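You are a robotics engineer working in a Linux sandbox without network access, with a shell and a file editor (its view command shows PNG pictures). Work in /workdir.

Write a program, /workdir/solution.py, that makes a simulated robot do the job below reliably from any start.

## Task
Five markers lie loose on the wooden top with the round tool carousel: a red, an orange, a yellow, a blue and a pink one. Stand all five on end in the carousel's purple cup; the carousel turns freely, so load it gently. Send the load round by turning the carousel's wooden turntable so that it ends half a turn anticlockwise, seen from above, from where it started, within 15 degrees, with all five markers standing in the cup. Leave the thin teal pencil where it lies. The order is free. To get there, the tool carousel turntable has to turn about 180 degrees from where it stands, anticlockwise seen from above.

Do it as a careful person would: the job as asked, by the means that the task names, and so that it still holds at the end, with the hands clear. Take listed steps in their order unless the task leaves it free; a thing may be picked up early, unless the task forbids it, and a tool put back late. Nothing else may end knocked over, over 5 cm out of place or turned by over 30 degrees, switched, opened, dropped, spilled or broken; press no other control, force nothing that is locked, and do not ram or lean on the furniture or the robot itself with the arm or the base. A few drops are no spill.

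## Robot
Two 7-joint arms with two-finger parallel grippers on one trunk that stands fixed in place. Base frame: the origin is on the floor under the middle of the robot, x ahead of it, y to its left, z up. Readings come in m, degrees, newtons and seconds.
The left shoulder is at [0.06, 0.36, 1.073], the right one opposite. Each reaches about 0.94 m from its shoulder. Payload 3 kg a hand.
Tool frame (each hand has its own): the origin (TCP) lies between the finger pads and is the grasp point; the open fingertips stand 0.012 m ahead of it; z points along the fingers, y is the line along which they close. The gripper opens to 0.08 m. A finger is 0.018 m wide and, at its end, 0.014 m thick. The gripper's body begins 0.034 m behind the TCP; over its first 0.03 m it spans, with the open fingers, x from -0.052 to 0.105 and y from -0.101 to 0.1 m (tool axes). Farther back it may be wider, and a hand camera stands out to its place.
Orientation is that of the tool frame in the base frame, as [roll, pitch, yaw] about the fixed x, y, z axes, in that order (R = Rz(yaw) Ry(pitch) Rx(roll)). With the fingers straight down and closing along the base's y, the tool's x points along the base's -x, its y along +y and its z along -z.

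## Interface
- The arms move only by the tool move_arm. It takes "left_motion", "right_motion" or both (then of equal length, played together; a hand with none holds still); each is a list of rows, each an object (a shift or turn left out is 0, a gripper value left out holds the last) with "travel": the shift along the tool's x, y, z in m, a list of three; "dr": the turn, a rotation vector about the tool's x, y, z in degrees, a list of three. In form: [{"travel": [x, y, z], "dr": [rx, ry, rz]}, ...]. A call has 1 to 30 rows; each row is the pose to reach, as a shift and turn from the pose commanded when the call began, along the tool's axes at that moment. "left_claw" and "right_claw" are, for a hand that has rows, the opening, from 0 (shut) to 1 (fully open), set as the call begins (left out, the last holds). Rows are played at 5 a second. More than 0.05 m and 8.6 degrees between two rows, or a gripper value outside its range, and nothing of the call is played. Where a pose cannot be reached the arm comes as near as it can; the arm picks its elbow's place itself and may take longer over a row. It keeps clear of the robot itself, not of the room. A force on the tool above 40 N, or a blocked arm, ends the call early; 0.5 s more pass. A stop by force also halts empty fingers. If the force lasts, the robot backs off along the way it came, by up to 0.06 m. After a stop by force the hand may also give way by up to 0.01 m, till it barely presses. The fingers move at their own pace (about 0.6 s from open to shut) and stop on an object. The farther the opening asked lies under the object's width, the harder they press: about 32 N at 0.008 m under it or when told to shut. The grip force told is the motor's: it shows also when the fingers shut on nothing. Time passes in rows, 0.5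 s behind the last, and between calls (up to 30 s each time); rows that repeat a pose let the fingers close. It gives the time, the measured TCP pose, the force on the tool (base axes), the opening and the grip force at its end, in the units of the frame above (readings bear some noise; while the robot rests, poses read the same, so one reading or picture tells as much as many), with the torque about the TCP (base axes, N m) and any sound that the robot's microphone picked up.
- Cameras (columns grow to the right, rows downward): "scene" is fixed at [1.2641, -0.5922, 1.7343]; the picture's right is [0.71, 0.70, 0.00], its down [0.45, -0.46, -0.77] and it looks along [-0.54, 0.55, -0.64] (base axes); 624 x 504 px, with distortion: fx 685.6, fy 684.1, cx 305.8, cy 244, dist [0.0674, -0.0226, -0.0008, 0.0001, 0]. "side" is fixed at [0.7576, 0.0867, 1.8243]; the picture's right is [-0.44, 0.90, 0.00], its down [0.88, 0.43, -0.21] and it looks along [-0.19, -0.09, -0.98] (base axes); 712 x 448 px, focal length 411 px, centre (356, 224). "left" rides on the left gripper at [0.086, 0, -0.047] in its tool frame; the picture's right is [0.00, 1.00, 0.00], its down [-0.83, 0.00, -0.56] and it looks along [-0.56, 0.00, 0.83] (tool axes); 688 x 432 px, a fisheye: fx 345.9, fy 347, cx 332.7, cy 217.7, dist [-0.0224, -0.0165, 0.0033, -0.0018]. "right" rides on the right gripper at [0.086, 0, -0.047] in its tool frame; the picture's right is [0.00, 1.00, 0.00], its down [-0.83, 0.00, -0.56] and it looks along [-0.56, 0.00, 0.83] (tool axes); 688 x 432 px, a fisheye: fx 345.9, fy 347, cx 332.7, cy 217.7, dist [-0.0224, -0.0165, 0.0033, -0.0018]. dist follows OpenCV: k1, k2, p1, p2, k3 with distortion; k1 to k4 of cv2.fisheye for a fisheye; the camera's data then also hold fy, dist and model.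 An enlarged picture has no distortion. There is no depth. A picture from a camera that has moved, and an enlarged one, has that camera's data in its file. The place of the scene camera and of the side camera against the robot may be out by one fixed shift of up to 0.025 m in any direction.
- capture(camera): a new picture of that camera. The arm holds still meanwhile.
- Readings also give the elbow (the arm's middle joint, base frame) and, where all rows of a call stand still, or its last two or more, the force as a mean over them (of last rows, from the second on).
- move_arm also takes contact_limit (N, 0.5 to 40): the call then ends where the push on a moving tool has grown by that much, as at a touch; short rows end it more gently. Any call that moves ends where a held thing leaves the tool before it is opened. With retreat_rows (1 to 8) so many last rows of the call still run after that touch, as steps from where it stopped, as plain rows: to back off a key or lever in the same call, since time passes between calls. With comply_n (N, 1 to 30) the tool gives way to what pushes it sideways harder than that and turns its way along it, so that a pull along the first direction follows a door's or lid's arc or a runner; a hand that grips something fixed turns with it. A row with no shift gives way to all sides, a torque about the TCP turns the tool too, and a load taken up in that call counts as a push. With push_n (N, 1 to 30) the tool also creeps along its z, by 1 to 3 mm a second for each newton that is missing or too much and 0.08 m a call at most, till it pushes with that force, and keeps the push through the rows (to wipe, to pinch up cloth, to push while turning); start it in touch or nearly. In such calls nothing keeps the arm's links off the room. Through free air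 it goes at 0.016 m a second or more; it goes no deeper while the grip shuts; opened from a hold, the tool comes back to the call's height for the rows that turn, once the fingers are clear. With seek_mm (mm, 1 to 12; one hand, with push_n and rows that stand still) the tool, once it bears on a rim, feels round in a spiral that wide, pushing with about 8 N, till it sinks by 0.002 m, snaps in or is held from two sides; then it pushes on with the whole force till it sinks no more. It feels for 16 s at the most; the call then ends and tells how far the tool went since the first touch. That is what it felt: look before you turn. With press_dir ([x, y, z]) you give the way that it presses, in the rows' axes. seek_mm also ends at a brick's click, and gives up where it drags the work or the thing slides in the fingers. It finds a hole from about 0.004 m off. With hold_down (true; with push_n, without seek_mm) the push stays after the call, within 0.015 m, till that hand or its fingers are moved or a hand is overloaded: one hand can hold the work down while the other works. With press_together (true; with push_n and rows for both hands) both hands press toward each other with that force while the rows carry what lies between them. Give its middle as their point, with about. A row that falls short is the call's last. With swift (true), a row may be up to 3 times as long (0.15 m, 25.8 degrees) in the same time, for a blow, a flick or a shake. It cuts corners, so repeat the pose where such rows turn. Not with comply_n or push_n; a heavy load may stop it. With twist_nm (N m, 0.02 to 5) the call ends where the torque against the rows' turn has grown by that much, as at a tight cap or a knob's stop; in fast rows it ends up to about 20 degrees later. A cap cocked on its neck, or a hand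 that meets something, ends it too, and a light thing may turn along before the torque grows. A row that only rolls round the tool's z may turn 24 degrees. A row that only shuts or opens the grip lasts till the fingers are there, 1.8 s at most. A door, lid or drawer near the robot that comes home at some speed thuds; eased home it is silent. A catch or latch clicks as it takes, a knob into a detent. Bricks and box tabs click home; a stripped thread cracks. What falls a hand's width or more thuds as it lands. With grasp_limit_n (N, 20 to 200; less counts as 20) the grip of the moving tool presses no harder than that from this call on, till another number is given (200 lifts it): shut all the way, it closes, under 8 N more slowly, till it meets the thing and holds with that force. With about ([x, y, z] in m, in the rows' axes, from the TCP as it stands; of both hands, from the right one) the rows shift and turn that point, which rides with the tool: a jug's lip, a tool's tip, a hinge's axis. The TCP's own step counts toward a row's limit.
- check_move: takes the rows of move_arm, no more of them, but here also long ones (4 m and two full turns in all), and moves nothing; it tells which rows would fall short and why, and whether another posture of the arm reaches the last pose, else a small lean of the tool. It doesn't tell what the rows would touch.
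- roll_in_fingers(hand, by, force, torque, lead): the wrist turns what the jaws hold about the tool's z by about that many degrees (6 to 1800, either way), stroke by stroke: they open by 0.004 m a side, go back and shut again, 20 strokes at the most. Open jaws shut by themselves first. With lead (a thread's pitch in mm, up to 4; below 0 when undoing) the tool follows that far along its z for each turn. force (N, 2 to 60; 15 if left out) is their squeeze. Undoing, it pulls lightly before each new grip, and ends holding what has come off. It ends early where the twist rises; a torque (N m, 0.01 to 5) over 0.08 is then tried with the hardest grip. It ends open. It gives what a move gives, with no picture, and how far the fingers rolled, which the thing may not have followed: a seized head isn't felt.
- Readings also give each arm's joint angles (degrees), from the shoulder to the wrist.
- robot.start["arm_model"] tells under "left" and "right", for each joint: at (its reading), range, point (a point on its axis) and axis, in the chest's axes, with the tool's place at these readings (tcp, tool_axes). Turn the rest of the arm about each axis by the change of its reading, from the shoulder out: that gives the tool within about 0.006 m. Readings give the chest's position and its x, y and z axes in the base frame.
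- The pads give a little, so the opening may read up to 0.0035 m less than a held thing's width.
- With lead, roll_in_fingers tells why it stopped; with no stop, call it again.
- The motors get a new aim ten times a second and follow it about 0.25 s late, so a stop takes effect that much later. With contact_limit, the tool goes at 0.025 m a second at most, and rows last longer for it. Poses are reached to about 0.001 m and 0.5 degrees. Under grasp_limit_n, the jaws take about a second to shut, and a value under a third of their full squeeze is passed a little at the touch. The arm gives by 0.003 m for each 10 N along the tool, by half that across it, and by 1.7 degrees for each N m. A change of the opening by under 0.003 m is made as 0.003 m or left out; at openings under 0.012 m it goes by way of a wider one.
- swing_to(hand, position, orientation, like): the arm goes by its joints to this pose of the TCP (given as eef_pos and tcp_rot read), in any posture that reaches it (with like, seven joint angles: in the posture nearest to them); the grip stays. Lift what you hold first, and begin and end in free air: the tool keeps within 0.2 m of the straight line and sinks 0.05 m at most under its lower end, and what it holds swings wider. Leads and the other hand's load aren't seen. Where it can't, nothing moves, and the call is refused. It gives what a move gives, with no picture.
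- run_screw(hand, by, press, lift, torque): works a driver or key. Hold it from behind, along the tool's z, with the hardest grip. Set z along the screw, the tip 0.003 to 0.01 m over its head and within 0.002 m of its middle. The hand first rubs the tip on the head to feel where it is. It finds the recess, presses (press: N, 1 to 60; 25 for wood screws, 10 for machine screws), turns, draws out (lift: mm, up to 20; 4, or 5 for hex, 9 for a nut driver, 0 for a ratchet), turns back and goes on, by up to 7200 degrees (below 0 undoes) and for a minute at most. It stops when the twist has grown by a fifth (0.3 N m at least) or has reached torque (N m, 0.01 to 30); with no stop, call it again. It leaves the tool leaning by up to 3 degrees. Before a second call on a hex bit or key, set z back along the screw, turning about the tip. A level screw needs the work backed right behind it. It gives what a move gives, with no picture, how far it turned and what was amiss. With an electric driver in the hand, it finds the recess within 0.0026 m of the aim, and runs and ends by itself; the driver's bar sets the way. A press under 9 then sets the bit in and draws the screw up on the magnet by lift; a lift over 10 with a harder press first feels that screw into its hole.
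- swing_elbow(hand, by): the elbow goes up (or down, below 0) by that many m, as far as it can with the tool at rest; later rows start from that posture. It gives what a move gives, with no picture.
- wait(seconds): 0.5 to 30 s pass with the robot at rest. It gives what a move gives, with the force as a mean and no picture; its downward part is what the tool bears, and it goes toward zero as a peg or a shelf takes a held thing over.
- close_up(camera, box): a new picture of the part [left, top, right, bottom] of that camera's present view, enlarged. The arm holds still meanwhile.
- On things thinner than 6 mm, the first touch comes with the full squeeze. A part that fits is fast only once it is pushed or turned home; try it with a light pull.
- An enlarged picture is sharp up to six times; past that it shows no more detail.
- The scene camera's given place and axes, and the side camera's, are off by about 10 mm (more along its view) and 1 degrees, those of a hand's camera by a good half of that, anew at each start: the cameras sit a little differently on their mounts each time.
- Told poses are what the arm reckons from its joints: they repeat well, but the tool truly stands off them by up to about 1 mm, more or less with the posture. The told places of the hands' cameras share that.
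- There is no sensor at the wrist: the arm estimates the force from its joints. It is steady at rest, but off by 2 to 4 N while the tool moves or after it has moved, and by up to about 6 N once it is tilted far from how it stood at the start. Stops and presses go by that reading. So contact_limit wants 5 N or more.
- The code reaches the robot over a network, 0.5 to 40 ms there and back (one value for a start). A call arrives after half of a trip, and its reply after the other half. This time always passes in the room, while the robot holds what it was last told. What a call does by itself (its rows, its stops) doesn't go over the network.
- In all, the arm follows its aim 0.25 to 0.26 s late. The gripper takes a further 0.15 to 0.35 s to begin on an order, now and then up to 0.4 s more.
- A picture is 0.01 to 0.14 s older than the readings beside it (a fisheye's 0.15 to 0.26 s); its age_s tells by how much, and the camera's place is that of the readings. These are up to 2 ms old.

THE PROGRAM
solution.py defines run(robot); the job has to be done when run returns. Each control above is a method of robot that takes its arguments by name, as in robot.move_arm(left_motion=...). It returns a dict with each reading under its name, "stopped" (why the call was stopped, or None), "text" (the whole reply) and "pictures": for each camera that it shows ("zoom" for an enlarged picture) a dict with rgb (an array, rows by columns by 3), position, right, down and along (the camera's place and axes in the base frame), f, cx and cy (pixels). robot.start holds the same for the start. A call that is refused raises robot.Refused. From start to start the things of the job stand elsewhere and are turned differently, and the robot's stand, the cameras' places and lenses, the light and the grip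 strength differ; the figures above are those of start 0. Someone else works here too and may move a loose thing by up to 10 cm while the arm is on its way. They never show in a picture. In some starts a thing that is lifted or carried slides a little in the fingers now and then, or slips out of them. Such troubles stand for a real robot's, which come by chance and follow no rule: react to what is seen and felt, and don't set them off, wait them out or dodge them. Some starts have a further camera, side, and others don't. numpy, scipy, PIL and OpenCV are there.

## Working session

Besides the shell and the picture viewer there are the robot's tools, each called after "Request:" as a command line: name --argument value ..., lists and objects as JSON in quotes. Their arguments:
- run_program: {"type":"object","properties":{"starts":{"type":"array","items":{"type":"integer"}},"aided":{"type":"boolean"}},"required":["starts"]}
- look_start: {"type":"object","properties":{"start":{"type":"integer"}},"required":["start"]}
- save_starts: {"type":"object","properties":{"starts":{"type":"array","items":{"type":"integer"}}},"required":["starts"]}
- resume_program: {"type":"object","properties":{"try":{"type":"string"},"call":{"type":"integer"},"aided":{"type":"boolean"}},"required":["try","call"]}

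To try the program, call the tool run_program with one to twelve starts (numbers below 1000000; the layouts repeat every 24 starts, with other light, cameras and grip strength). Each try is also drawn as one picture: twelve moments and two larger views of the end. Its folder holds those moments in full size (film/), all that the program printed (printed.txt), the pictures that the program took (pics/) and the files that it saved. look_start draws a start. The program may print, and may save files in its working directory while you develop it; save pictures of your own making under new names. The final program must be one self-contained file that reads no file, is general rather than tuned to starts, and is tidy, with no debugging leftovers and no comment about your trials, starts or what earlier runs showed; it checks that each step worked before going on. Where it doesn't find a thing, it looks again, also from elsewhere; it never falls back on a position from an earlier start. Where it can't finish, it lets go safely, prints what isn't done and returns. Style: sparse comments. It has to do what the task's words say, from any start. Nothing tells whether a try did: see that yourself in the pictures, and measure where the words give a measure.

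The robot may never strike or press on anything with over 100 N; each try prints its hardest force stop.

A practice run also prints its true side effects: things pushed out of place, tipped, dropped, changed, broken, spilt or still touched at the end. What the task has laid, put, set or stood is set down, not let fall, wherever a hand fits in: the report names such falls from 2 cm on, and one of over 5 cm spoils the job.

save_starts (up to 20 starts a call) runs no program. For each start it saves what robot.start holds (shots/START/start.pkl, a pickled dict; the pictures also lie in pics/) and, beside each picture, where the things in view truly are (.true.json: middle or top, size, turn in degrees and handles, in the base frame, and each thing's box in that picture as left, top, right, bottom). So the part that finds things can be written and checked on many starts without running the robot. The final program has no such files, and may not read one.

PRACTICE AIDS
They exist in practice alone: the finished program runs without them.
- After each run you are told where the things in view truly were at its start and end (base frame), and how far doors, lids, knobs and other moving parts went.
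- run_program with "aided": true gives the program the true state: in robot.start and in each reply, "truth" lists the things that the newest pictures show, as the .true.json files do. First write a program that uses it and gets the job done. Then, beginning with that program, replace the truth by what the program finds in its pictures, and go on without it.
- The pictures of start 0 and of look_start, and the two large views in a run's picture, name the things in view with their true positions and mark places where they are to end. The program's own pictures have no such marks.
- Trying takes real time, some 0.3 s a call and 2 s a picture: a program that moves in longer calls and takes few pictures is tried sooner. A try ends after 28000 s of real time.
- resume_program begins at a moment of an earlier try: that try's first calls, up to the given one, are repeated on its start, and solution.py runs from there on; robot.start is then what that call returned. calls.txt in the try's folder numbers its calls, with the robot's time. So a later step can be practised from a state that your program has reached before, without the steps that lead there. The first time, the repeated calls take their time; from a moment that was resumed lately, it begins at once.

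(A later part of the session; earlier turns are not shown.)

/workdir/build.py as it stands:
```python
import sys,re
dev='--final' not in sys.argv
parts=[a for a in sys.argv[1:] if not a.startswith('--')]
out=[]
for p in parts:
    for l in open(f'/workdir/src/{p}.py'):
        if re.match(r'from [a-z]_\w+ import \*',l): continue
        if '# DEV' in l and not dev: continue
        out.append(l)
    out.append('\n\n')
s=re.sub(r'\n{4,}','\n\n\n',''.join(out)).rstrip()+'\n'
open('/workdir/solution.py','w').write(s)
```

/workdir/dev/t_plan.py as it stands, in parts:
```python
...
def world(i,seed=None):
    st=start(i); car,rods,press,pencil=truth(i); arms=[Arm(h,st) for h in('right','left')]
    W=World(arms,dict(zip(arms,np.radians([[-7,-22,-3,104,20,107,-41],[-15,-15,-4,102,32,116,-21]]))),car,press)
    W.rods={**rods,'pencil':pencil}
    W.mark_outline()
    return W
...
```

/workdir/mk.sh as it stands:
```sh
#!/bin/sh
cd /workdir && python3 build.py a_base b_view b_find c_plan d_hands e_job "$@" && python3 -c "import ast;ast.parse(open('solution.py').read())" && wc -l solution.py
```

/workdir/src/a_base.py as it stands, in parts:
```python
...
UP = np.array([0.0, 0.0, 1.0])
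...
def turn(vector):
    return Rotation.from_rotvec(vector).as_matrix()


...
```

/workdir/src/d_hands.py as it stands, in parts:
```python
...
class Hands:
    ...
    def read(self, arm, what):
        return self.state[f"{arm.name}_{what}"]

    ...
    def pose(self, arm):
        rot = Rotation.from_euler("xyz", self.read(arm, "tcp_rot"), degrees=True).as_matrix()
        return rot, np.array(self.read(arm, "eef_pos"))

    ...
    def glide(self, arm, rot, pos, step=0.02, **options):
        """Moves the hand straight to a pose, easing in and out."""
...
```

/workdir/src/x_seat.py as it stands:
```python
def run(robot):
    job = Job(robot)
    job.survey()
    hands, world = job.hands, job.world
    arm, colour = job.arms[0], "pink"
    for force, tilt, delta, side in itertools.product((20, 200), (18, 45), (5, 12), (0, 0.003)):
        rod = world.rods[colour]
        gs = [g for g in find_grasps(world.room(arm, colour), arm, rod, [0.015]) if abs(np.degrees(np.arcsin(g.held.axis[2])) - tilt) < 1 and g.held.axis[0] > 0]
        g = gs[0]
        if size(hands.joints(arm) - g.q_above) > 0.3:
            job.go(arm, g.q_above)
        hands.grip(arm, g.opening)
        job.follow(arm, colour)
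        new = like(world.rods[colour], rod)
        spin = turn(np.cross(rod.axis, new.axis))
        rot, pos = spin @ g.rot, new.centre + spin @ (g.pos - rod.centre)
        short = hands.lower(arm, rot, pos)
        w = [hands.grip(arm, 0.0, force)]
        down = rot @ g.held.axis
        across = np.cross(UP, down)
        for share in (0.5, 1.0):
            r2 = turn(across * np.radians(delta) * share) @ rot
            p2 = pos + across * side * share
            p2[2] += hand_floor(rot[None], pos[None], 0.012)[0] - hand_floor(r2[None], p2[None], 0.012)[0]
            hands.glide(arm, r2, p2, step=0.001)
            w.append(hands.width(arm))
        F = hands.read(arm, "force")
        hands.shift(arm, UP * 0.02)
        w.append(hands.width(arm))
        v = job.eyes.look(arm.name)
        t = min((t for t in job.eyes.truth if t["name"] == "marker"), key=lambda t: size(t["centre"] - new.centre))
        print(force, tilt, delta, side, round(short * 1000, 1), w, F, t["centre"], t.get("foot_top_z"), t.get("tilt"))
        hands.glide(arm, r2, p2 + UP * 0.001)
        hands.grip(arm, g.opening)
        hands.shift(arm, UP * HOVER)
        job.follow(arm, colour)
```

Request:
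run_program --starts '[9]' --aided true

```text
start 9: the program crashed; ended at 109 s after 80 calls; force stops 0; side effects: none; picture: runs/019_start9/film.png
truly, at the start (base frame, m): marker middle [0.629, -0.145, 0.856], turned -178.0 degrees; empty carousel cup top [0.386, -0.11, 0.88], turned 0.0 degrees; marker middle [0.596, -0.11, 0.856], turned 180.0 degrees; marker middle [0.576, -0.059, 0.856], turned -13.0 degrees; marker middle [0.596, 0.03, 0.856], turned 180.0 degrees; marker middle [0.68, 0.109, 0.856], turned 136.0 degrees; tool carousel turntable middle [0.387, -0.041, 0.892], turned to 0.0 degrees (shut 0.0, open 360.0); eyelet press lever middle [0.759, 0.264, 1.143], turned to -0.0 degrees (shut 0.0, open 80.0); eyelet press ram middle [0.72, 0.3, 0.968], slid to -0.0 (shut -0.001, open 0.036); leather tag middle [0.61, 0.425, 0.851], turned -91.0 degrees; leather tag middle [0.675, 0.425, 0.851], turned -92.0 degrees; leather tag middle [0.74, 0.426, 0.851], turned -92.0 degrees; colored pencil middle [0.786, 0.0, 0.853], turned 180.0 degrees
truly, at the end (base frame, m): marker middle [0.629, -0.145, 0.856], turned -178.0 degrees; empty carousel cup top [0.386, -0.11, 0.88], turned 0.0 degrees; marker middle [0.596, -0.11, 0.856], turned 180.0 degrees; marker middle [0.576, -0.059, 0.856], turned -13.0 degrees; marker middle [0.596, 0.03, 0.856], turned 180.0 degrees; marker middle [0.686, 0.122, 0.856], turned 133.0 degrees; tool carousel turntable middle [0.387, -0.041, 0.892], turned to 0.0 degrees (shut 0.0, open 360.0); eyelet press ram middle [0.72, 0.3, 0.968], slid to -0.0 (shut -0.001, open 0.036); colored pencil middle [0.786, 0.0, 0.853], turned 180.0 degrees; eyelet press lever middle [0.759, 0.264, 1.143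], turned to -0.0 degrees (shut 0.0, open 80.0); leather tag middle [0.675, 0.425, 0.851], turned -92.0 degrees; leather tag middle [0.61, 0.425, 0.851], turned -91.0 degrees; leather tag middle [0.74, 0.426, 0.851], turned -92.0 degrees; tool carousel middle [0.386, -0.042, 0.857], turned 0.0 degrees; reds drawer middle [0.505, -0.09, 0.738], slid to 0.0 (shut 0.0, open 0.256); teaspoon middle [1.03, 0.21, 0.857], turned 180.0 degrees
truly, parts that move: tool carousel turntable turns from 0 (shut) to 360 (open) degrees: 0 at the start, 0 to 0 on the way, 0 at the end; eyelet press lever turns from 0 (shut) to 80 (open) degrees: -0 at the start, -0 to -0 on the way, -0 at the end; eyelet press ram slides from -1 (shut) to 36 (open) mm: -0 at the start, -0 to -0 on the way, -0 at the end; reds drawer slides from 0 (shut) to 256 (open) mm: 0 at the start, 0 to 0 on the way, 0 at the end; yellows drawer slides from 0 (shut) to 256 (open) mm: 0 at the start, 0 to 0 on the way, 0 at the end
20 18 5 0 0.1 [0.0121, 0.0121, 0.0121, 0.0121] [0.7, -0.8, -1.5] [0.68, 0.109, 0.875] [0.869, 0.881] 1
20 18 5 0.003 0.5 [0.0121, 0.0121, 0.0121, 0.0121] [1.5, -2.8, 0.5] [0.682, 0.113, 0.875] [0.869, 0.881] 2
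20 18 12 0 0.2 [0.0121, 0.0117, 0.0109, 0.0109] [0.6, -1.7, 0.3] [0.681, 0.115, 0.875] [0.867, 0.883] 26
20 18 12 0.003 0.5 [0.0121, 0.0121, 0.0117, 0.0117] [-1.5, -2.3, 1.8] [0.685, 0.121, 0.874] [0.867, 0.881] 12
Traceback (most recent call last):
  File "solution.py", line 1686, in run
    g = gs[0]
        ~~^^^
IndexError: list index out of range
```

```bash
cd /workdir && python3 - <<'EOF'
p='src/x_seat.py'; s=open(p).read()
s=s.replace('for force, tilt, delta, side in itertools.product((20, 200), (18, 45), (5, 12), (0, 0.003)):',
 'for force, tilt, seed, side in [(f, t, *v) for f in (20, 200) for t in (18, 36) for v in ((0, 0), (0, 0), (2.5, 0), (-2.5, 0), (0, 0.008), (5, 0))]:')
s=s.replace('''        g = gs[0]
''','''        if not gs:
            print("none", tilt)
            continue
        g = gs[0]
''')
s=s.replace('for share in (0.5, 1.0):','delta = 18\n        for share in (0.33, 0.66, 1.0):')
s=s.replace('r2 = turn(across * np.radians(delta) * share) @ rot','r2 = turn(down * np.radians(seed)) @ turn(across * np.radians(delta) * share) @ rot')
s=s.replace('print(force, tilt, delta, side,','side_ = 1\n        print(force, tilt, seed, side,')
s=s.replace('p2 = pos + across * side * share','p2 = pos + across * side * share * (-1) ** (force > 20)')
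s=s.replace('t["centre"], t.get("foot_top_z")','(1000 * (t["centre"] - (hands.pose(arm)[1] + new.centre - pos))).round(), t.get("foot_top_z")')
s=s.replace('hands.glide(arm, r2, p2 + UP * 0.001)','hands.glide(arm, r2, p2 + UP * 0.001 - across * side * (-1) ** (force > 20) + (first - new.centre) * [1, 1, 0] * 0.7)')
s=s.replace('''    for force,''','''    first = world.rods[colour].centre
    for force,''')
open(p,'w').write(s)
EOF
python3 build.py a_base b_view b_find c_plan d_hands e_job x_seat
```

```text
(no output)
```

Request:
run_program --starts '[9]' --aided true

```text
start 9: the program ran to its end; ended at 481 s after 388 calls; force stops 0; side effects: none; picture: runs/020_start9/film.png
truly, at the start (base frame, m): marker middle [0.629, -0.145, 0.856], turned -178.0 degrees; empty carousel cup top [0.386, -0.11, 0.88], turned 0.0 degrees; marker middle [0.596, -0.11, 0.856], turned 180.0 degrees; marker middle [0.576, -0.059, 0.856], turned -13.0 degrees; marker middle [0.596, 0.03, 0.856], turned 180.0 degrees; marker middle [0.68, 0.109, 0.856], turned 136.0 degrees; tool carousel turntable middle [0.387, -0.041, 0.892], turned to 0.0 degrees (shut 0.0, open 360.0); eyelet press lever middle [0.759, 0.264, 1.143], turned to -0.0 degrees (shut 0.0, open 80.0); eyelet press ram middle [0.72, 0.3, 0.968], slid to -0.0 (shut -0.001, open 0.036); leather tag middle [0.61, 0.425, 0.851], turned -91.0 degrees; leather tag middle [0.675, 0.425, 0.851], turned -92.0 degrees; leather tag middle [0.74, 0.426, 0.851], turned -92.0 degrees; colored pencil middle [0.786, 0.0, 0.853], turned 180.0 degrees
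truly, at the end (base frame, m): marker middle [0.629, -0.145, 0.856], turned -178.0 degrees; empty carousel cup top [0.386, -0.11, 0.88], turned 0.0 degrees; marker middle [0.596, -0.11, 0.856], turned 180.0 degrees; marker middle [0.576, -0.059, 0.856], turned -13.0 degrees; marker middle [0.596, 0.03, 0.856], turned 180.0 degrees; marker middle [0.681, 0.112, 0.856], turned 130.0 degrees; tool carousel turntable middle [0.387, -0.041, 0.892], turned to 0.0 degrees (shut 0.0, open 360.0); eyelet press ram middle [0.72, 0.3, 0.968], slid to -0.0 (shut -0.001, open 0.036); colored pencil middle [0.786, 0.0, 0.853], turned 180.0 degrees; eyelet press lever middle [0.759, 0.264, 1.143], turned to -0.0 degrees (shut 0.0, open 80.0); leather tag middle [0.675, 0.425, 0.851], turned -92.0 degrees; leather tag middle [0.61, 0.425, 0.851], turned -91.0 degrees; leather tag middle [0.74, 0.426, 0.851], turned -92.0 degrees; reds drawer middle [0.505, -0.09, 0.738], slid to 0.0 (shut 0.0, open 0.256); teaspoon middle [1.03, 0.21, 0.857], turned 180.0 degrees; yellows drawer middle [0.505, -0.09, 0.624], slid to 0.0 (shut 0.0, open 0.256)
truly, parts that move: tool carousel turntable turns from 0 (shut) to 360 (open) degrees: 0 at the start, 0 to 0 on the way, 0 at the end; eyelet press lever turns from 0 (shut) to 80 (open) degrees: -0 at the start, -0 to -0 on the way, -0 at the end; eyelet press ram slides from -1 (shut) to 36 (open) mm: -0 at the start, -0 to -0 on the way, -0 at the end; reds drawer slides from 0 (shut) to 256 (open) mm: 0 at the start, 0 to 0 on the way, 0 at the end; yellows drawer slides from 0 (shut) to 256 (open) mm: 0 at the start, 0 to 0 on the way, 0 at the end
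1, 0.0121] [1.4, -1.0, 3.4] [-2.  2.  0.] [0.868, 0.88] 0
20 18 0 0 0.2 [0.0121, 0.0121, 0.0121, 0.0117, 0.0117] [0.4, -2.9, 3.7] [-1.  1. -0.] [0.867, 0.881] 13
20 18 2.5 0 0.5 [0.0121, 0.0121, 0.0117, 0.0109, 0.0109] [-0.1, -2.2, 1.2] [-0.  0. -0.] [0.867, 0.883] 31
20 18 -2.5 0 0.3 [0.0121, 0.0121, 0.0121, 0.0117, 0.0117] [1.5, 0.9, 1.3] [-1.  0. -0.] [0.866, 0.882] 73
20 18 0 0.008 0.6 [0.0121, 0.0121, 0.0117, 0.0109, 0.0109] [0.0, -2.6, 3.2] [-1.  1. -1.] [0.866, 0.881] 81
20 18 5 0 0.4 [0.0121, 0.0121, 0.0117, 0.0109, 0.0109] [0.8, -0.7, 0.6] [-1.  1. -1.] [0.868, 0.881] 89
20 36 0 0 0.4 [0.0121, 0.0121, 0.0121, 0.0121, 0.0121] [2.6, -0.4, -0.7] [-1.  1. -0.] [0.867, 0.885] 56
20 36 0 0 0.6 [0.0121, 0.0121, 0.0121, 0.0121, 0.0121] [0.8, -1.1, -0.6] [-1.  1. -0.] [0.867, 0.885] 54
20 36 2.5 0 0.4 [0.0121, 0.0121, 0.0121, 0.0121, 0.0121] [0.8, -2.7, -1.1] [-1.  1. -0.] [0.865, 0.885] 60
20 36 -2.5 0 0.7 [0.0121, 0.0121, 0.0121, 0.0121, 0.0121] [0.2, -1.9, -0.3] [-2.  0. -0.] [0.866, 0.885] 63
20 36 0 0.008 0.3 [0.0121, 0.0121, 0.0121, 0.0121, 0.0121] [2.0, -0.6, 1.1] [-1.  1.  0.] [0.866, 0.885] 60
20 36 5 0 0.5 [0.0121, 0.0121, 0.0121, 0.0121, 0.0121] [1.0, -0.7, -0.6] [0. 1. 0.] [0.867, 0.887] 63
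200 18 0 0 0.4 [0.0121, 0.0121, 0.0121, 0.0121, 0.0121] [0.5, -0.9, 1.3] [0. 0. 0.] [0.865, 0.883] 60
200 18 0 0 0.1 [0.0121, 0.0121, 0.0117, 0.0109, 0.0109] [0.3, -2.1, 5.1] [-1. -0. -1.] [0.866, 0.88] 82
200 18 2.5 0 0.5 [0.0121, 0.0121, 0.0117, 0.0109, 0.0109] [0.2, -2.2, 3.7] [-1.  0. -1.] [0.867, 0.881] 84
200 18 -2.5 0 0.5 [0.0121, 0.0121, 0.0121, 0.0117, 0.0117] [0.8, -0.6, 3.1] [-1. -0. -0.] [0.866, 0.883] 67
200 18 0 0.008 0.5 [0.0121, 0.0121, 0.0117, 0.0113, 0.0105] [3.4, 1.0, 3.6] [-0.  1. -1.] [0.864, 0.882] 32
200 18 5 0 0.7 [0.0121, 0.0121, 0.0113, 0.0105, 0.0105] [0.0, -1.1, 3.0] [-0. -0. -2.] [0.868, 0.881] 90
200 36 0 0 0.4 [0.0121, 0.0121, 0.0121, 0.0117, 0.0117] [1.0, 0.4, -0.3] [-0.  0.  1.] [0.867, 0.885] 52
200 36 0 0 0.6 [0.0121, 0.0121, 0.0121, 0.0121, 0.0121] [-1.1, -0.6, -0.2] [-1.  1. -0.] [0.865, 0.885] 60
200 36 2.5 0 0.7 [0.0121, 0.0121, 0.0121, 0.0121, 0.0121] [1.1, -0.1, 0.6] [-1.  1. -1.] [0.867, 0.886] 58
200 36 -2.5 0 0.4 [0.0121, 0.0121, 0.0121, 0.0121, 0.0121] [1.4, -2.2, -0.1] [-1.  1. -1.] [0.867, 0.886] 52
200 36 0 0.008 0.3 [0.0121, 0.0121, 0.0121, 0.0113, 0.0113] [0.8, -0.6, 1.3] [-1.  1.  1.] [0.868, 0.884] 103
200 36 5 0 0.3 [0.0121, 0.0121, 0.0121, 0.0121, 0.0121] [0.9, -0.5, 1.2] [-0.  1. -1.] [0.867, 0.887] 121
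```

```bash
cd /workdir && ./mk.sh && wc -l src/*.py solution.py && cat src/a_base.py src/b_view.py
```

```text
1675 solution.py
   271 src/a_base.py
   287 src/b_find.py
   110 src/b_view.py
   455 src/c_plan.py
   115 src/d_hands.py
   443 src/e_job.py
    53 src/x_aided.py
    49 src/x_looks.py
    42 src/x_seat.py
  1675 solution.py
  3500 total
"""Stand five markers in the carousel's purple cup, then turn the carousel half a turn."""
import copy
import itertools
import time
from collections import namedtuple

import cv2
import numpy as np
from scipy import ndimage
from scipy.spatial.transform import Rotation

UP = np.array([0.0, 0.0, 1.0])
COLOURS = ("red", "orange", "yellow", "blue", "pink")

# Sizes in m; heights are above the wooden top.
LENGTH, RADIUS, LYING = 0.138, 0.0063, 0.0055
BAND_OFFSET, BAND_HALF = 0.0355, 0.0148  # the black grip of a marker
PENCIL_LENGTH, PENCIL_RADIUS = 0.128, 0.0038  # without its bare tip
CUP_ORBIT, CUP_OUTER, CUP_INNER, CUP_TAPER = 0.068, 0.0356, 0.0328, 0.0016
DISC_TOP, CUP_FLOOR, CUP_RIM = 0.0252, 0.030, 0.110
DISC_RADIUS, PEG_ORBIT, PEG_TOP = 0.118, 0.105, 0.072
KNOB_RADIUS, KNOB_FOOT, KNOB_TOP = 0.0143, 0.198, 0.224
CUPS = ("purple", "clay", "teal", "mustard")  # anticlockwise
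FINGER_TIP, FINGER_HALF = 0.0115, 0.009

Rod = namedtuple("Rod", "centre axis")


def say(*what):  # DEV
    print(*what, file=open("dev.txt", "a"))  # DEV


def unit(v):
    return v / (np.linalg.norm(v, axis=-1, keepdims=True) + 1e-12)


def size(v):
    return np.linalg.norm(v, axis=-1)


def heading(angle):
    angle = np.asarray(angle, float)
    return np.stack([np.cos(angle), np.sin(angle), np.zeros_like(angle)], -1)


def wrap(angle):
    return (angle + np.pi) % (2 * np.pi) - np.pi


def turn(vector):
    return Rotation.from_rotvec(vector).as_matrix()


def turn_between(a, b):
    """Rotation vector, in base axes, that takes the frames a to the frames b."""
    return Rotation.from_matrix(b @ np.swapaxes(a, -1, -2)).as_rotvec()


def apply(matrix, vector):
    return (matrix @ vector[..., None])[..., 0]


def grid(*axes):
    return [a.ravel() for a in np.meshgrid(*axes, indexing="ij")]


def beads(a, b, radius, step):
    """Spheres (x, y, z, r) along the line from a to b."""
    points = np.linspace(a, b, int(size(np.subtract(b, a)) / step) + 2)
    return np.c_[points, np.full(len(points), radius)]


def ring(centre, orbit, radius, count):
    points = centre + orbit * heading(np.arange(count) * 2 * np.pi / count)
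    return np.c_[points, np.full(count, radius)]


def ends(rod, inset=0.0):
    half = rod.axis * (LENGTH / 2 - inset)
    return rod.centre - half, rod.centre + half


def moved(rod, rot, pos):
    return Rod(pos + rot @ rod.centre, rot @ rod.axis)


def like(rod, other):
    """The same rod, pointing the way of the other."""
    return Rod(rod.centre, rod.axis * (1 if rod.axis @ other.axis >= 0 else -1))


def apart(rod, other):
    """How far the ends of two rods are from each other."""
    return size(np.subtract(ends(like(rod, other)), ends(other))).max()


def rod_distance(points, rod):
    offset = points - rod.centre
    along = np.clip(offset @ rod.axis, -LENGTH / 2, LENGTH / 2)
    return size(offset - along[..., None] * rod.axis)


class Carousel(namedtuple("Carousel", "base angle")):
    """base: the axis at the height of the wooden top; angle: bearing of the purple cup."""

    def cup(self, index=0):
        return self.base + CUP_ORBIT * heading(self.angle + index * np.pi / 2)

    def peg(self):
        return self.base + PEG_ORBIT * heading(self.angle + 0.75 * np.pi)

    def hides(self, points, eye):
        """Whether a cup, the post, its knob or the peg stands between each point and the eye."""
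        walls = [(self.cup(i), CUP_OUTER, DISC_TOP, CUP_RIM) for i in range(4)]
        walls += [(self.base, 0.009, DISC_TOP, KNOB_FOOT), (self.base, KNOB_RADIUS + 0.001, KNOB_FOOT, KNOB_TOP),
                  (self.peg(), 0.008, DISC_TOP, PEG_TOP)]
        x, y, z = np.moveaxis(points - self.base, -1, 0)
        dx, dy, dz = np.moveaxis(eye - points, -1, 0)
        run = dx * dx + dy * dy + 1e-12
        hidden = np.zeros(x.shape, bool)
        for centre, radius, low, high in walls:
            u, v = x - (centre - self.base)[0], y - (centre - self.base)[1]
            nearest = -(u * dx + v * dy) / run
            square = nearest ** 2 - (u * u + v * v - radius ** 2) / run
            for t in nearest + np.multiply.outer([-1, 1], np.sqrt(np.abs(square))):
                hidden |= (square > 0) & (t > 0) & (np.abs(z + t * dz - (low + high) / 2) < (high - low) / 2)
        return hidden

    def spheres(self):
        parts = [ring(self.base + UP * 0.016, DISC_RADIUS - 0.01, 0.011, 44),
                 beads(self.peg() + UP * DISC_TOP, self.peg() + UP * (PEG_TOP - 0.005), 0.008, 0.012),
                 beads(self.base + UP * CUP_RIM, self.base + UP * KNOB_FOOT, 0.009, 0.012),
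                 [[*(self.base + UP * (KNOB_TOP - 0.013)), 0.018]]]
        for index in range(4):
            cup = self.cup(index)
            parts.append(ring(cup + UP * (CUP_RIM - 0.002), CUP_OUTER - 0.0015, 0.003, 20))
            parts.append(beads(cup + UP * 0.035, cup + UP * (CUP_RIM - 0.034), CUP_OUTER + 0.001, 0.02))
        return np.vstack(parts)


class Press(namedtuple("Press", "base angle")):
    """The eyelet press; base lies under its ram and angle is the bearing of its column."""

    def place(self, local):
        return self.base + np.asarray(local) @ turn(UP * self.angle).T

    def spheres(self):
        bars = [((-0.035, y, 0.004), (0.11, y, 0.004), 0.026) for y in (-0.035, 0, 0.035)]
        bars += [((0.08, 0, 0.02), (0.08, 0, 0.175), 0.04), ((-0.005, 0, 0.16), (0.08, 0, 0.16), 0.045),
                 ((0, 0, 0.02), (0, 0, 0.25), 0.025), ((0.02, -0.036, 0.16), (0.052, -0.036, 0.39), 0.027)]
        return np.vstack([beads(*self.place([a, b]), radius, 0.025) for a, b, radius in bars])


class Arm:
    """Kinematics of one arm, for many postures at once."""

    def __init__(self, name, start):
        model = start["arm_model"][name]
        chest, origin = np.array(start["chest axes"]), np.array(start["chest position"])
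        self.name = name
        self.zero = np.radians(model["at"])
        self.low, self.high = np.radians(model["range"]).T
        self.points = origin + np.array(model["point"]) @ chest
        self.axes = unit(np.array(model["axis"]) @ chest)
        self.tcp = origin + np.array(model["tcp"]) @ chest
        self.tool = Rotation.from_matrix((np.array(model["tool_axes"]) @ chest).T).as_matrix()
        self.skews = np.cross(np.eye(3), self.axes[:, None])
        self.shoulder = self.points[0]
        self.mirror = np.sign(self.axes[0, 2])
        self.forearm = np.sign((self.points[3] - self.points[4]) @ self.axes[4])

    def forward(self, q):
        rot, shift = np.tile(np.eye(3), (len(q), 1, 1)), np.zeros((len(q), 3))
        points, axes = np.empty((2, len(q), 7, 3))
        for i, skew in enumerate(self.skews):
            axes[:, i], points[:, i] = rot @ self.axes[i], rot @ self.points[i] + shift
            angle = (q[:, i] - self.zero[i])[:, None, None]
            rot = rot @ (np.eye(3) + np.sin(angle) * skew + (1 - np.cos(angle)) * (skew @ skew))
            shift = points[:, i] - rot @ self.points[i]
        return rot @ self.tool, rot @ self.tcp + shift, points, axes

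    def strain(self, q):
        """How awkward a posture is, and the gradient of that."""
        half = (self.high - self.low) / 2
        u = (q - (self.high + self.low) / 2) / half
        weight = np.array([0.03, 0.03, 0.25, 0.0, 0.05, 0.0, 0.0])
        return (u ** 8 + weight * q ** 2).sum(1), 8 * u ** 7 / half + 2 * weight * q

    def solve(self, rot, pos, q, steps=8, relax=0.0, swing=0.0):
        """Postures near q that reach the poses, and whether they do so well inside the joint ranges."""
        low, high = self.low + 0.06, self.high - 0.06
        low[3] = np.radians(35)  # the arm is stretched a little below this
        for step in range(steps + 1):
            now, tcp, points, axes = self.forward(q)
            error = np.c_[pos - tcp, 0.3 * turn_between(now, rot)]
            if step == steps:
                return q, size(error) < 5e-4
            jac = np.concatenate([np.cross(axes, tcp[:, None] - points), 0.3 * axes], 2)
            drift = (step < steps - 4) * (swing * np.eye(7)[2] - relax * self.strain(q)[1].clip(-0.5, 0.5))
            jac_t = np.swapaxes(jac, 1, 2)
            damping = (1e-5 + 0.03 * size(error) ** 2)[:, None, None] * np.eye(6)
            move = drift + apply(jac, np.linalg.solve(jac_t @ jac + damping,
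                                                      (error - apply(jac_t, drift))[..., None])[..., 0])
            move /= np.maximum(1, np.abs(move).max(1, keepdims=True) / 0.5)
            q = np.clip(q + move, low, high)

    def reach(self, rot, pos):
        """The easiest posture for each pose, and its strain (infinite where there is none)."""
        seeds = np.tile(np.radians([0.0, 15, 0, 90, 0, 75, 0]), (3, len(pos), 1))
        ahead = pos - self.shoulder
        seeds[:, :, 0] = np.arctan2(ahead[:, 1], ahead[:, 0]) * self.mirror
        seeds[:, :, 6] = (self.low[6] + self.high[6]) / 2 + np.radians([[-110], [0], [110]])
        q, good = self.solve(np.tile(rot, (3, 1, 1)), np.tile(pos, (3, 1)), seeds.reshape(-1, 7), 22, 0.6)
        cost = np.where(good, self.strain(q)[0], np.inf).reshape(3, -1)
        best = cost.argmin(0), np.arange(len(pos))
        return q.reshape(3, -1, 7)[best], cost[best]

    def spheres(self, q):
        """One sphere round the hand, then spheres round the links; the forearm bows out along the wrist's axis."""
        rot, tcp, points, axes = self.forward(q)
        elbow, wrist, back = points[:, 3], points[:, 4], -rot[:, :, 2]
        parts = [(tcp + 0.07 * back, 0.125), ((self.shoulder + elbow) / 2, 0.09), (elbow, 0.11)]
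        parts += [(tcp + d * back, r) for d, r in ((0.16, 0.049), (0.2, 0.055), (0.245, 0.052))]
        parts += [(wrist + d * self.forearm * axes[:, 4] + side * self.mirror * axes[:, 5], r) for d, side, r in (
            (0, -0.005, 0.056), (0, 0.04, 0.054), (0, 0.08, 0.055), (0.06, 0.085, 0.044), (0.12, 0.07, 0.044),
            (0.18, 0.035, 0.055), (0.24, 0, 0.06), (0.31, 0, 0.064))]
        return np.stack([np.c_[p, np.full(len(q), r)] for p, r in parts], 1)


def hand_boxes(opening):
    """Corners (low, high) of boxes round the fingers, body and camera, in the tool frame."""
    w = opening / 2
    fingers = [[[-FINGER_HALF, w, -0.008], [FINGER_HALF, w + 0.014, FINGER_TIP]],
               [[-0.0105, w, -0.02], [0.0105, w + 0.021, -0.008]],
               [[-0.0105, w, -0.036], [0.0105, w + 0.027, -0.02]]]
    body = np.array([[[-0.021, -0.102, -0.075], [0.021, 0.102, -0.034]],
                     [[-0.032, -0.104, -0.112], [0.032, 0.104, -0.075]],
                     [[-0.045, -0.104, -0.16], [0.045, 0.104, -0.112]],
                     [[-0.052, -0.017, -0.084], [-0.028, 0.017, -0.046]],
                     [[0.03, -0.007, -0.098], [0.08, 0.007, -0.066]],
                     [[0.074, -0.014, -0.085], [0.098, 0.014, -0.05]],
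                     [[0.09, -0.014, -0.08], [0.108, 0.014, -0.06]]])
    mirrored = np.sort(np.array(fingers) * [1, -1, 1], axis=1)
    return np.concatenate([fingers, mirrored, body + [[-0.003], [0.003]]]).astype(np.float32)


def hand_gap(rot, pos, opening, spheres):
    """Distance of the hand from the spheres, pose by pose (exact up to 5 cm)."""
    gap = np.full(len(pos), 0.05)
    middle = pos - 0.07 * rot[:, :, 2]
    pose, sphere = np.nonzero(size(spheres[None, :, :3] - middle[:, None]) < 0.185 + spheres[:, 3])
    local = np.einsum("nji,nj->in", rot[pose], spheres[sphere, :3] - pos[pose]).astype(np.float32)
    nearest = np.full(len(pose), np.inf, np.float32)
    for low, high in hand_boxes(opening)[..., None]:
        out = np.maximum(np.maximum(low - local, local - high), 0)
        nearest = np.minimum(nearest, (out * out).sum(0))
    np.minimum.at(gap, pose, np.sqrt(nearest) - spheres[sphere, 3])
    return gap


def hand_floor(rot, pos, opening):
    """Height of the hand's lowest point."""
    boxes = hand_boxes(opening)
    middle, half = boxes.mean(1), (boxes[:, 1] - boxes[:, 0]) / 2
    return pos[:, 2] + (rot[:, 2] @ middle.T - np.abs(rot[:, 2]) @ half.T).min(1)


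def sphere_gap(a, b):
    """Least distance of each set of spheres in a (n, m, 4) from the spheres b."""
    square = (a[..., :3] ** 2).sum(-1)[..., None] + (b[:, :3] ** 2).sum(-1) - 2 * a[..., :3] @ b[:, :3].T
    return (np.sqrt(np.maximum(square, 0)) - a[..., 3:] - b[:, 3]).min((1, 2))
from a_base import *  # DEV


# Typical chroma of each material, lit and shaded, once the wooden top is balanced to WOOD.
WOOD = np.array([205.0, 160.0, 115.0])
CHROMA = {
    "red": [(0.72, 0.0), (0.58, -0.02)],
    "orange": [(0.63, 0.26), (0.72, 0.23)],
    "yellow": [(0.47, 0.53), (0.37, 0.46), (0.55, 0.53)],
    "blue": [(-0.39, -0.38), (-0.28, -0.26), (-0.40, -0.50)],
    "pink": [(0.36, -0.15), (0.26, -0.22), (0.44, -0.12)],
    "pencil": [(-0.53, 0.0), (-0.42, 0.04)],
    "purple": [(-0.15, -0.28), (0.0, -0.17), (-0.19, -0.42)],
    "clay": [(0.51, 0.10), (0.65, 0.11)],
    "teal": [(-0.23, 0.03), (-0.06, 0.09)],
    "mustard": [(0.40, 0.34), (0.50, 0.41)],
    "green": [(-0.16, 0.31), (-0.28, 0.22), (-0.03, 0.31)],
    "wood": [(0.32, 0.19), (0.43, 0.24), (0.51, 0.28)],
    "grey": [(0.04, 0.0), (0.18, 0.07), (-0.03, -0.04), (0.3, 0.06)],
}


def chroma(rgb):
    r, g, b = np.moveaxis(rgb + np.float32(5), -1, 0)
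    return np.stack([r - (g + b) / 2, 0.866 * (g - b)], -1) / np.maximum(np.maximum(r, g), b)[..., None]


def colour_tables():
    """For each material, its likelihood over a 201 x 201 grid of chroma values."""
    cells = np.stack(grid(*[np.linspace(-1, 1, 201)] * 2), -1)
    near = {name: np.exp(-np.min([size(cells - c) for c in centres], 0) ** 2 / 0.006)
            for name, centres in CHROMA.items()}
    total = sum(near.values()) + 1e-4
    tables = {name: (value / total).astype(np.float32) for name, value in near.items()}
    tables["backdrop"] = sum(tables[name] for name in (*CUPS, "wood"))
    return tables


TABLES = colour_tables()


def lookup(image, pixels):
    flat = pixels.reshape(-1, 2).astype(np.float32)
    padded = np.resize(flat, (len(flat) // 1024 + 1, 1024, 2))
    values = cv2.remap(image, padded, None, cv2.INTER_LINEAR).reshape(padded.size // 2, -1)
    return values[:len(flat)].reshape(pixels.shape[:-1] + image.shape[2:])


class Camera:
    """What is learnt about one camera: its colour balance and the error of its mount."""

    def __init__(self, name, picture):
        self.name, self.on_hand = name, name in ("left", "right")
        self.error = np.zeros(6)
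        self.doubt = np.array([0.004] * 3 + [0.008] * 3 if self.on_hand else [0.02] * 3 + [0.015] * 3)
        pixels = picture["rgb"][::3, ::3].reshape(-1, 3).astype(np.float32)
        wood = pixels[size(chroma(pixels) - chroma(WOOD)) < 0.13]
        self.gain = np.ones(3)
        if len(wood) > 500:
            gain = WOOD / np.median(wood[wood.sum(1) >= np.median(wood.sum(1))], 0)
            self.gain = gain / gain.mean()


class View:
    """One picture, with the geometry of its camera."""

    def __init__(self, camera, picture):
        self.camera, self.picture = camera, picture
        self.rgb = cv2.GaussianBlur(picture["rgb"] * camera.gain.astype(np.float32), (0, 0), 0.7)
        cell = np.rint(chroma(self.rgb) * 100 + 100).astype(np.int32)
        self.cells = cell[..., 0] * 201 + cell[..., 1]
        brightness = self.rgb.max(-1)
        dark = np.clip(3.0 - 6.0 * brightness / np.percentile(brightness[::4, ::4], 80), 0, 1).astype(np.float32)
        self.maps = {"black": dark * TABLES["grey"][self.cells], "backdrop": (1 - dark) * TABLES["backdrop"][self.cells]}
        self.axes = np.stack([picture[key] for key in ("right", "down", "along")], 1)

    @property
    def eye(self):
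        return self.picture["position"] + self.axes @ self.camera.error[:3]

    def project(self, points, error=None):
        error = self.camera.error if error is None else error
        picture, axes = self.picture, self.axes @ turn(error[3:])
        x, y, z = np.moveaxis((points - (picture["position"] + self.axes @ error[:3])) @ axes, -1, 0)
        k = picture.get("dist", np.zeros(5))
        if picture.get("model") == "fisheye":
            r = np.sqrt(x * x + y * y) + 1e-9
            t = np.arctan2(r, z)
            t2 = t * t
            scale = t * (1 + t2 * (k[0] + t2 * (k[1] + t2 * (k[2] + t2 * k[3])))) / r
            x, y, seen = x * scale, y * scale, t < 1.02
        else:
            x, y, seen = x / np.maximum(z, 1e-3), y / np.maximum(z, 1e-3), z > 0.01
            r2 = x * x + y * y
            scale, seen = 1 + r2 * (k[0] + r2 * (k[1] + r2 * k[4])), seen & (r2 < 2)
            x, y = (x * scale + 2 * k[2] * x * y + k[3] * (r2 + 2 * x * x),
                    y * scale + 2 * k[3] * x * y + k[2] * (r2 + 2 * y * y))
        pixels = np.stack([picture["cx"] + picture["f"] * x, picture["cy"] + picture.get("fy", picture["f"]) * y], -1)
        return np.where(seen[..., None], pixels, -1e4)

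    def inside(self, pixels, margin=0):
        height, width = self.cells.shape
        u, v = pixels[..., 0], pixels[..., 1]
        return (u >= margin) & (v >= margin) & (u <= width - 1 - margin) & (v <= height - 1 - margin)

    def sample(self, material, pixels):
        """Likelihood of the material at the pixels; zero outside the picture."""
        if material not in self.maps:
            self.maps[material] = TABLES[material][self.cells]
        return lookup(self.maps[material], pixels)
```

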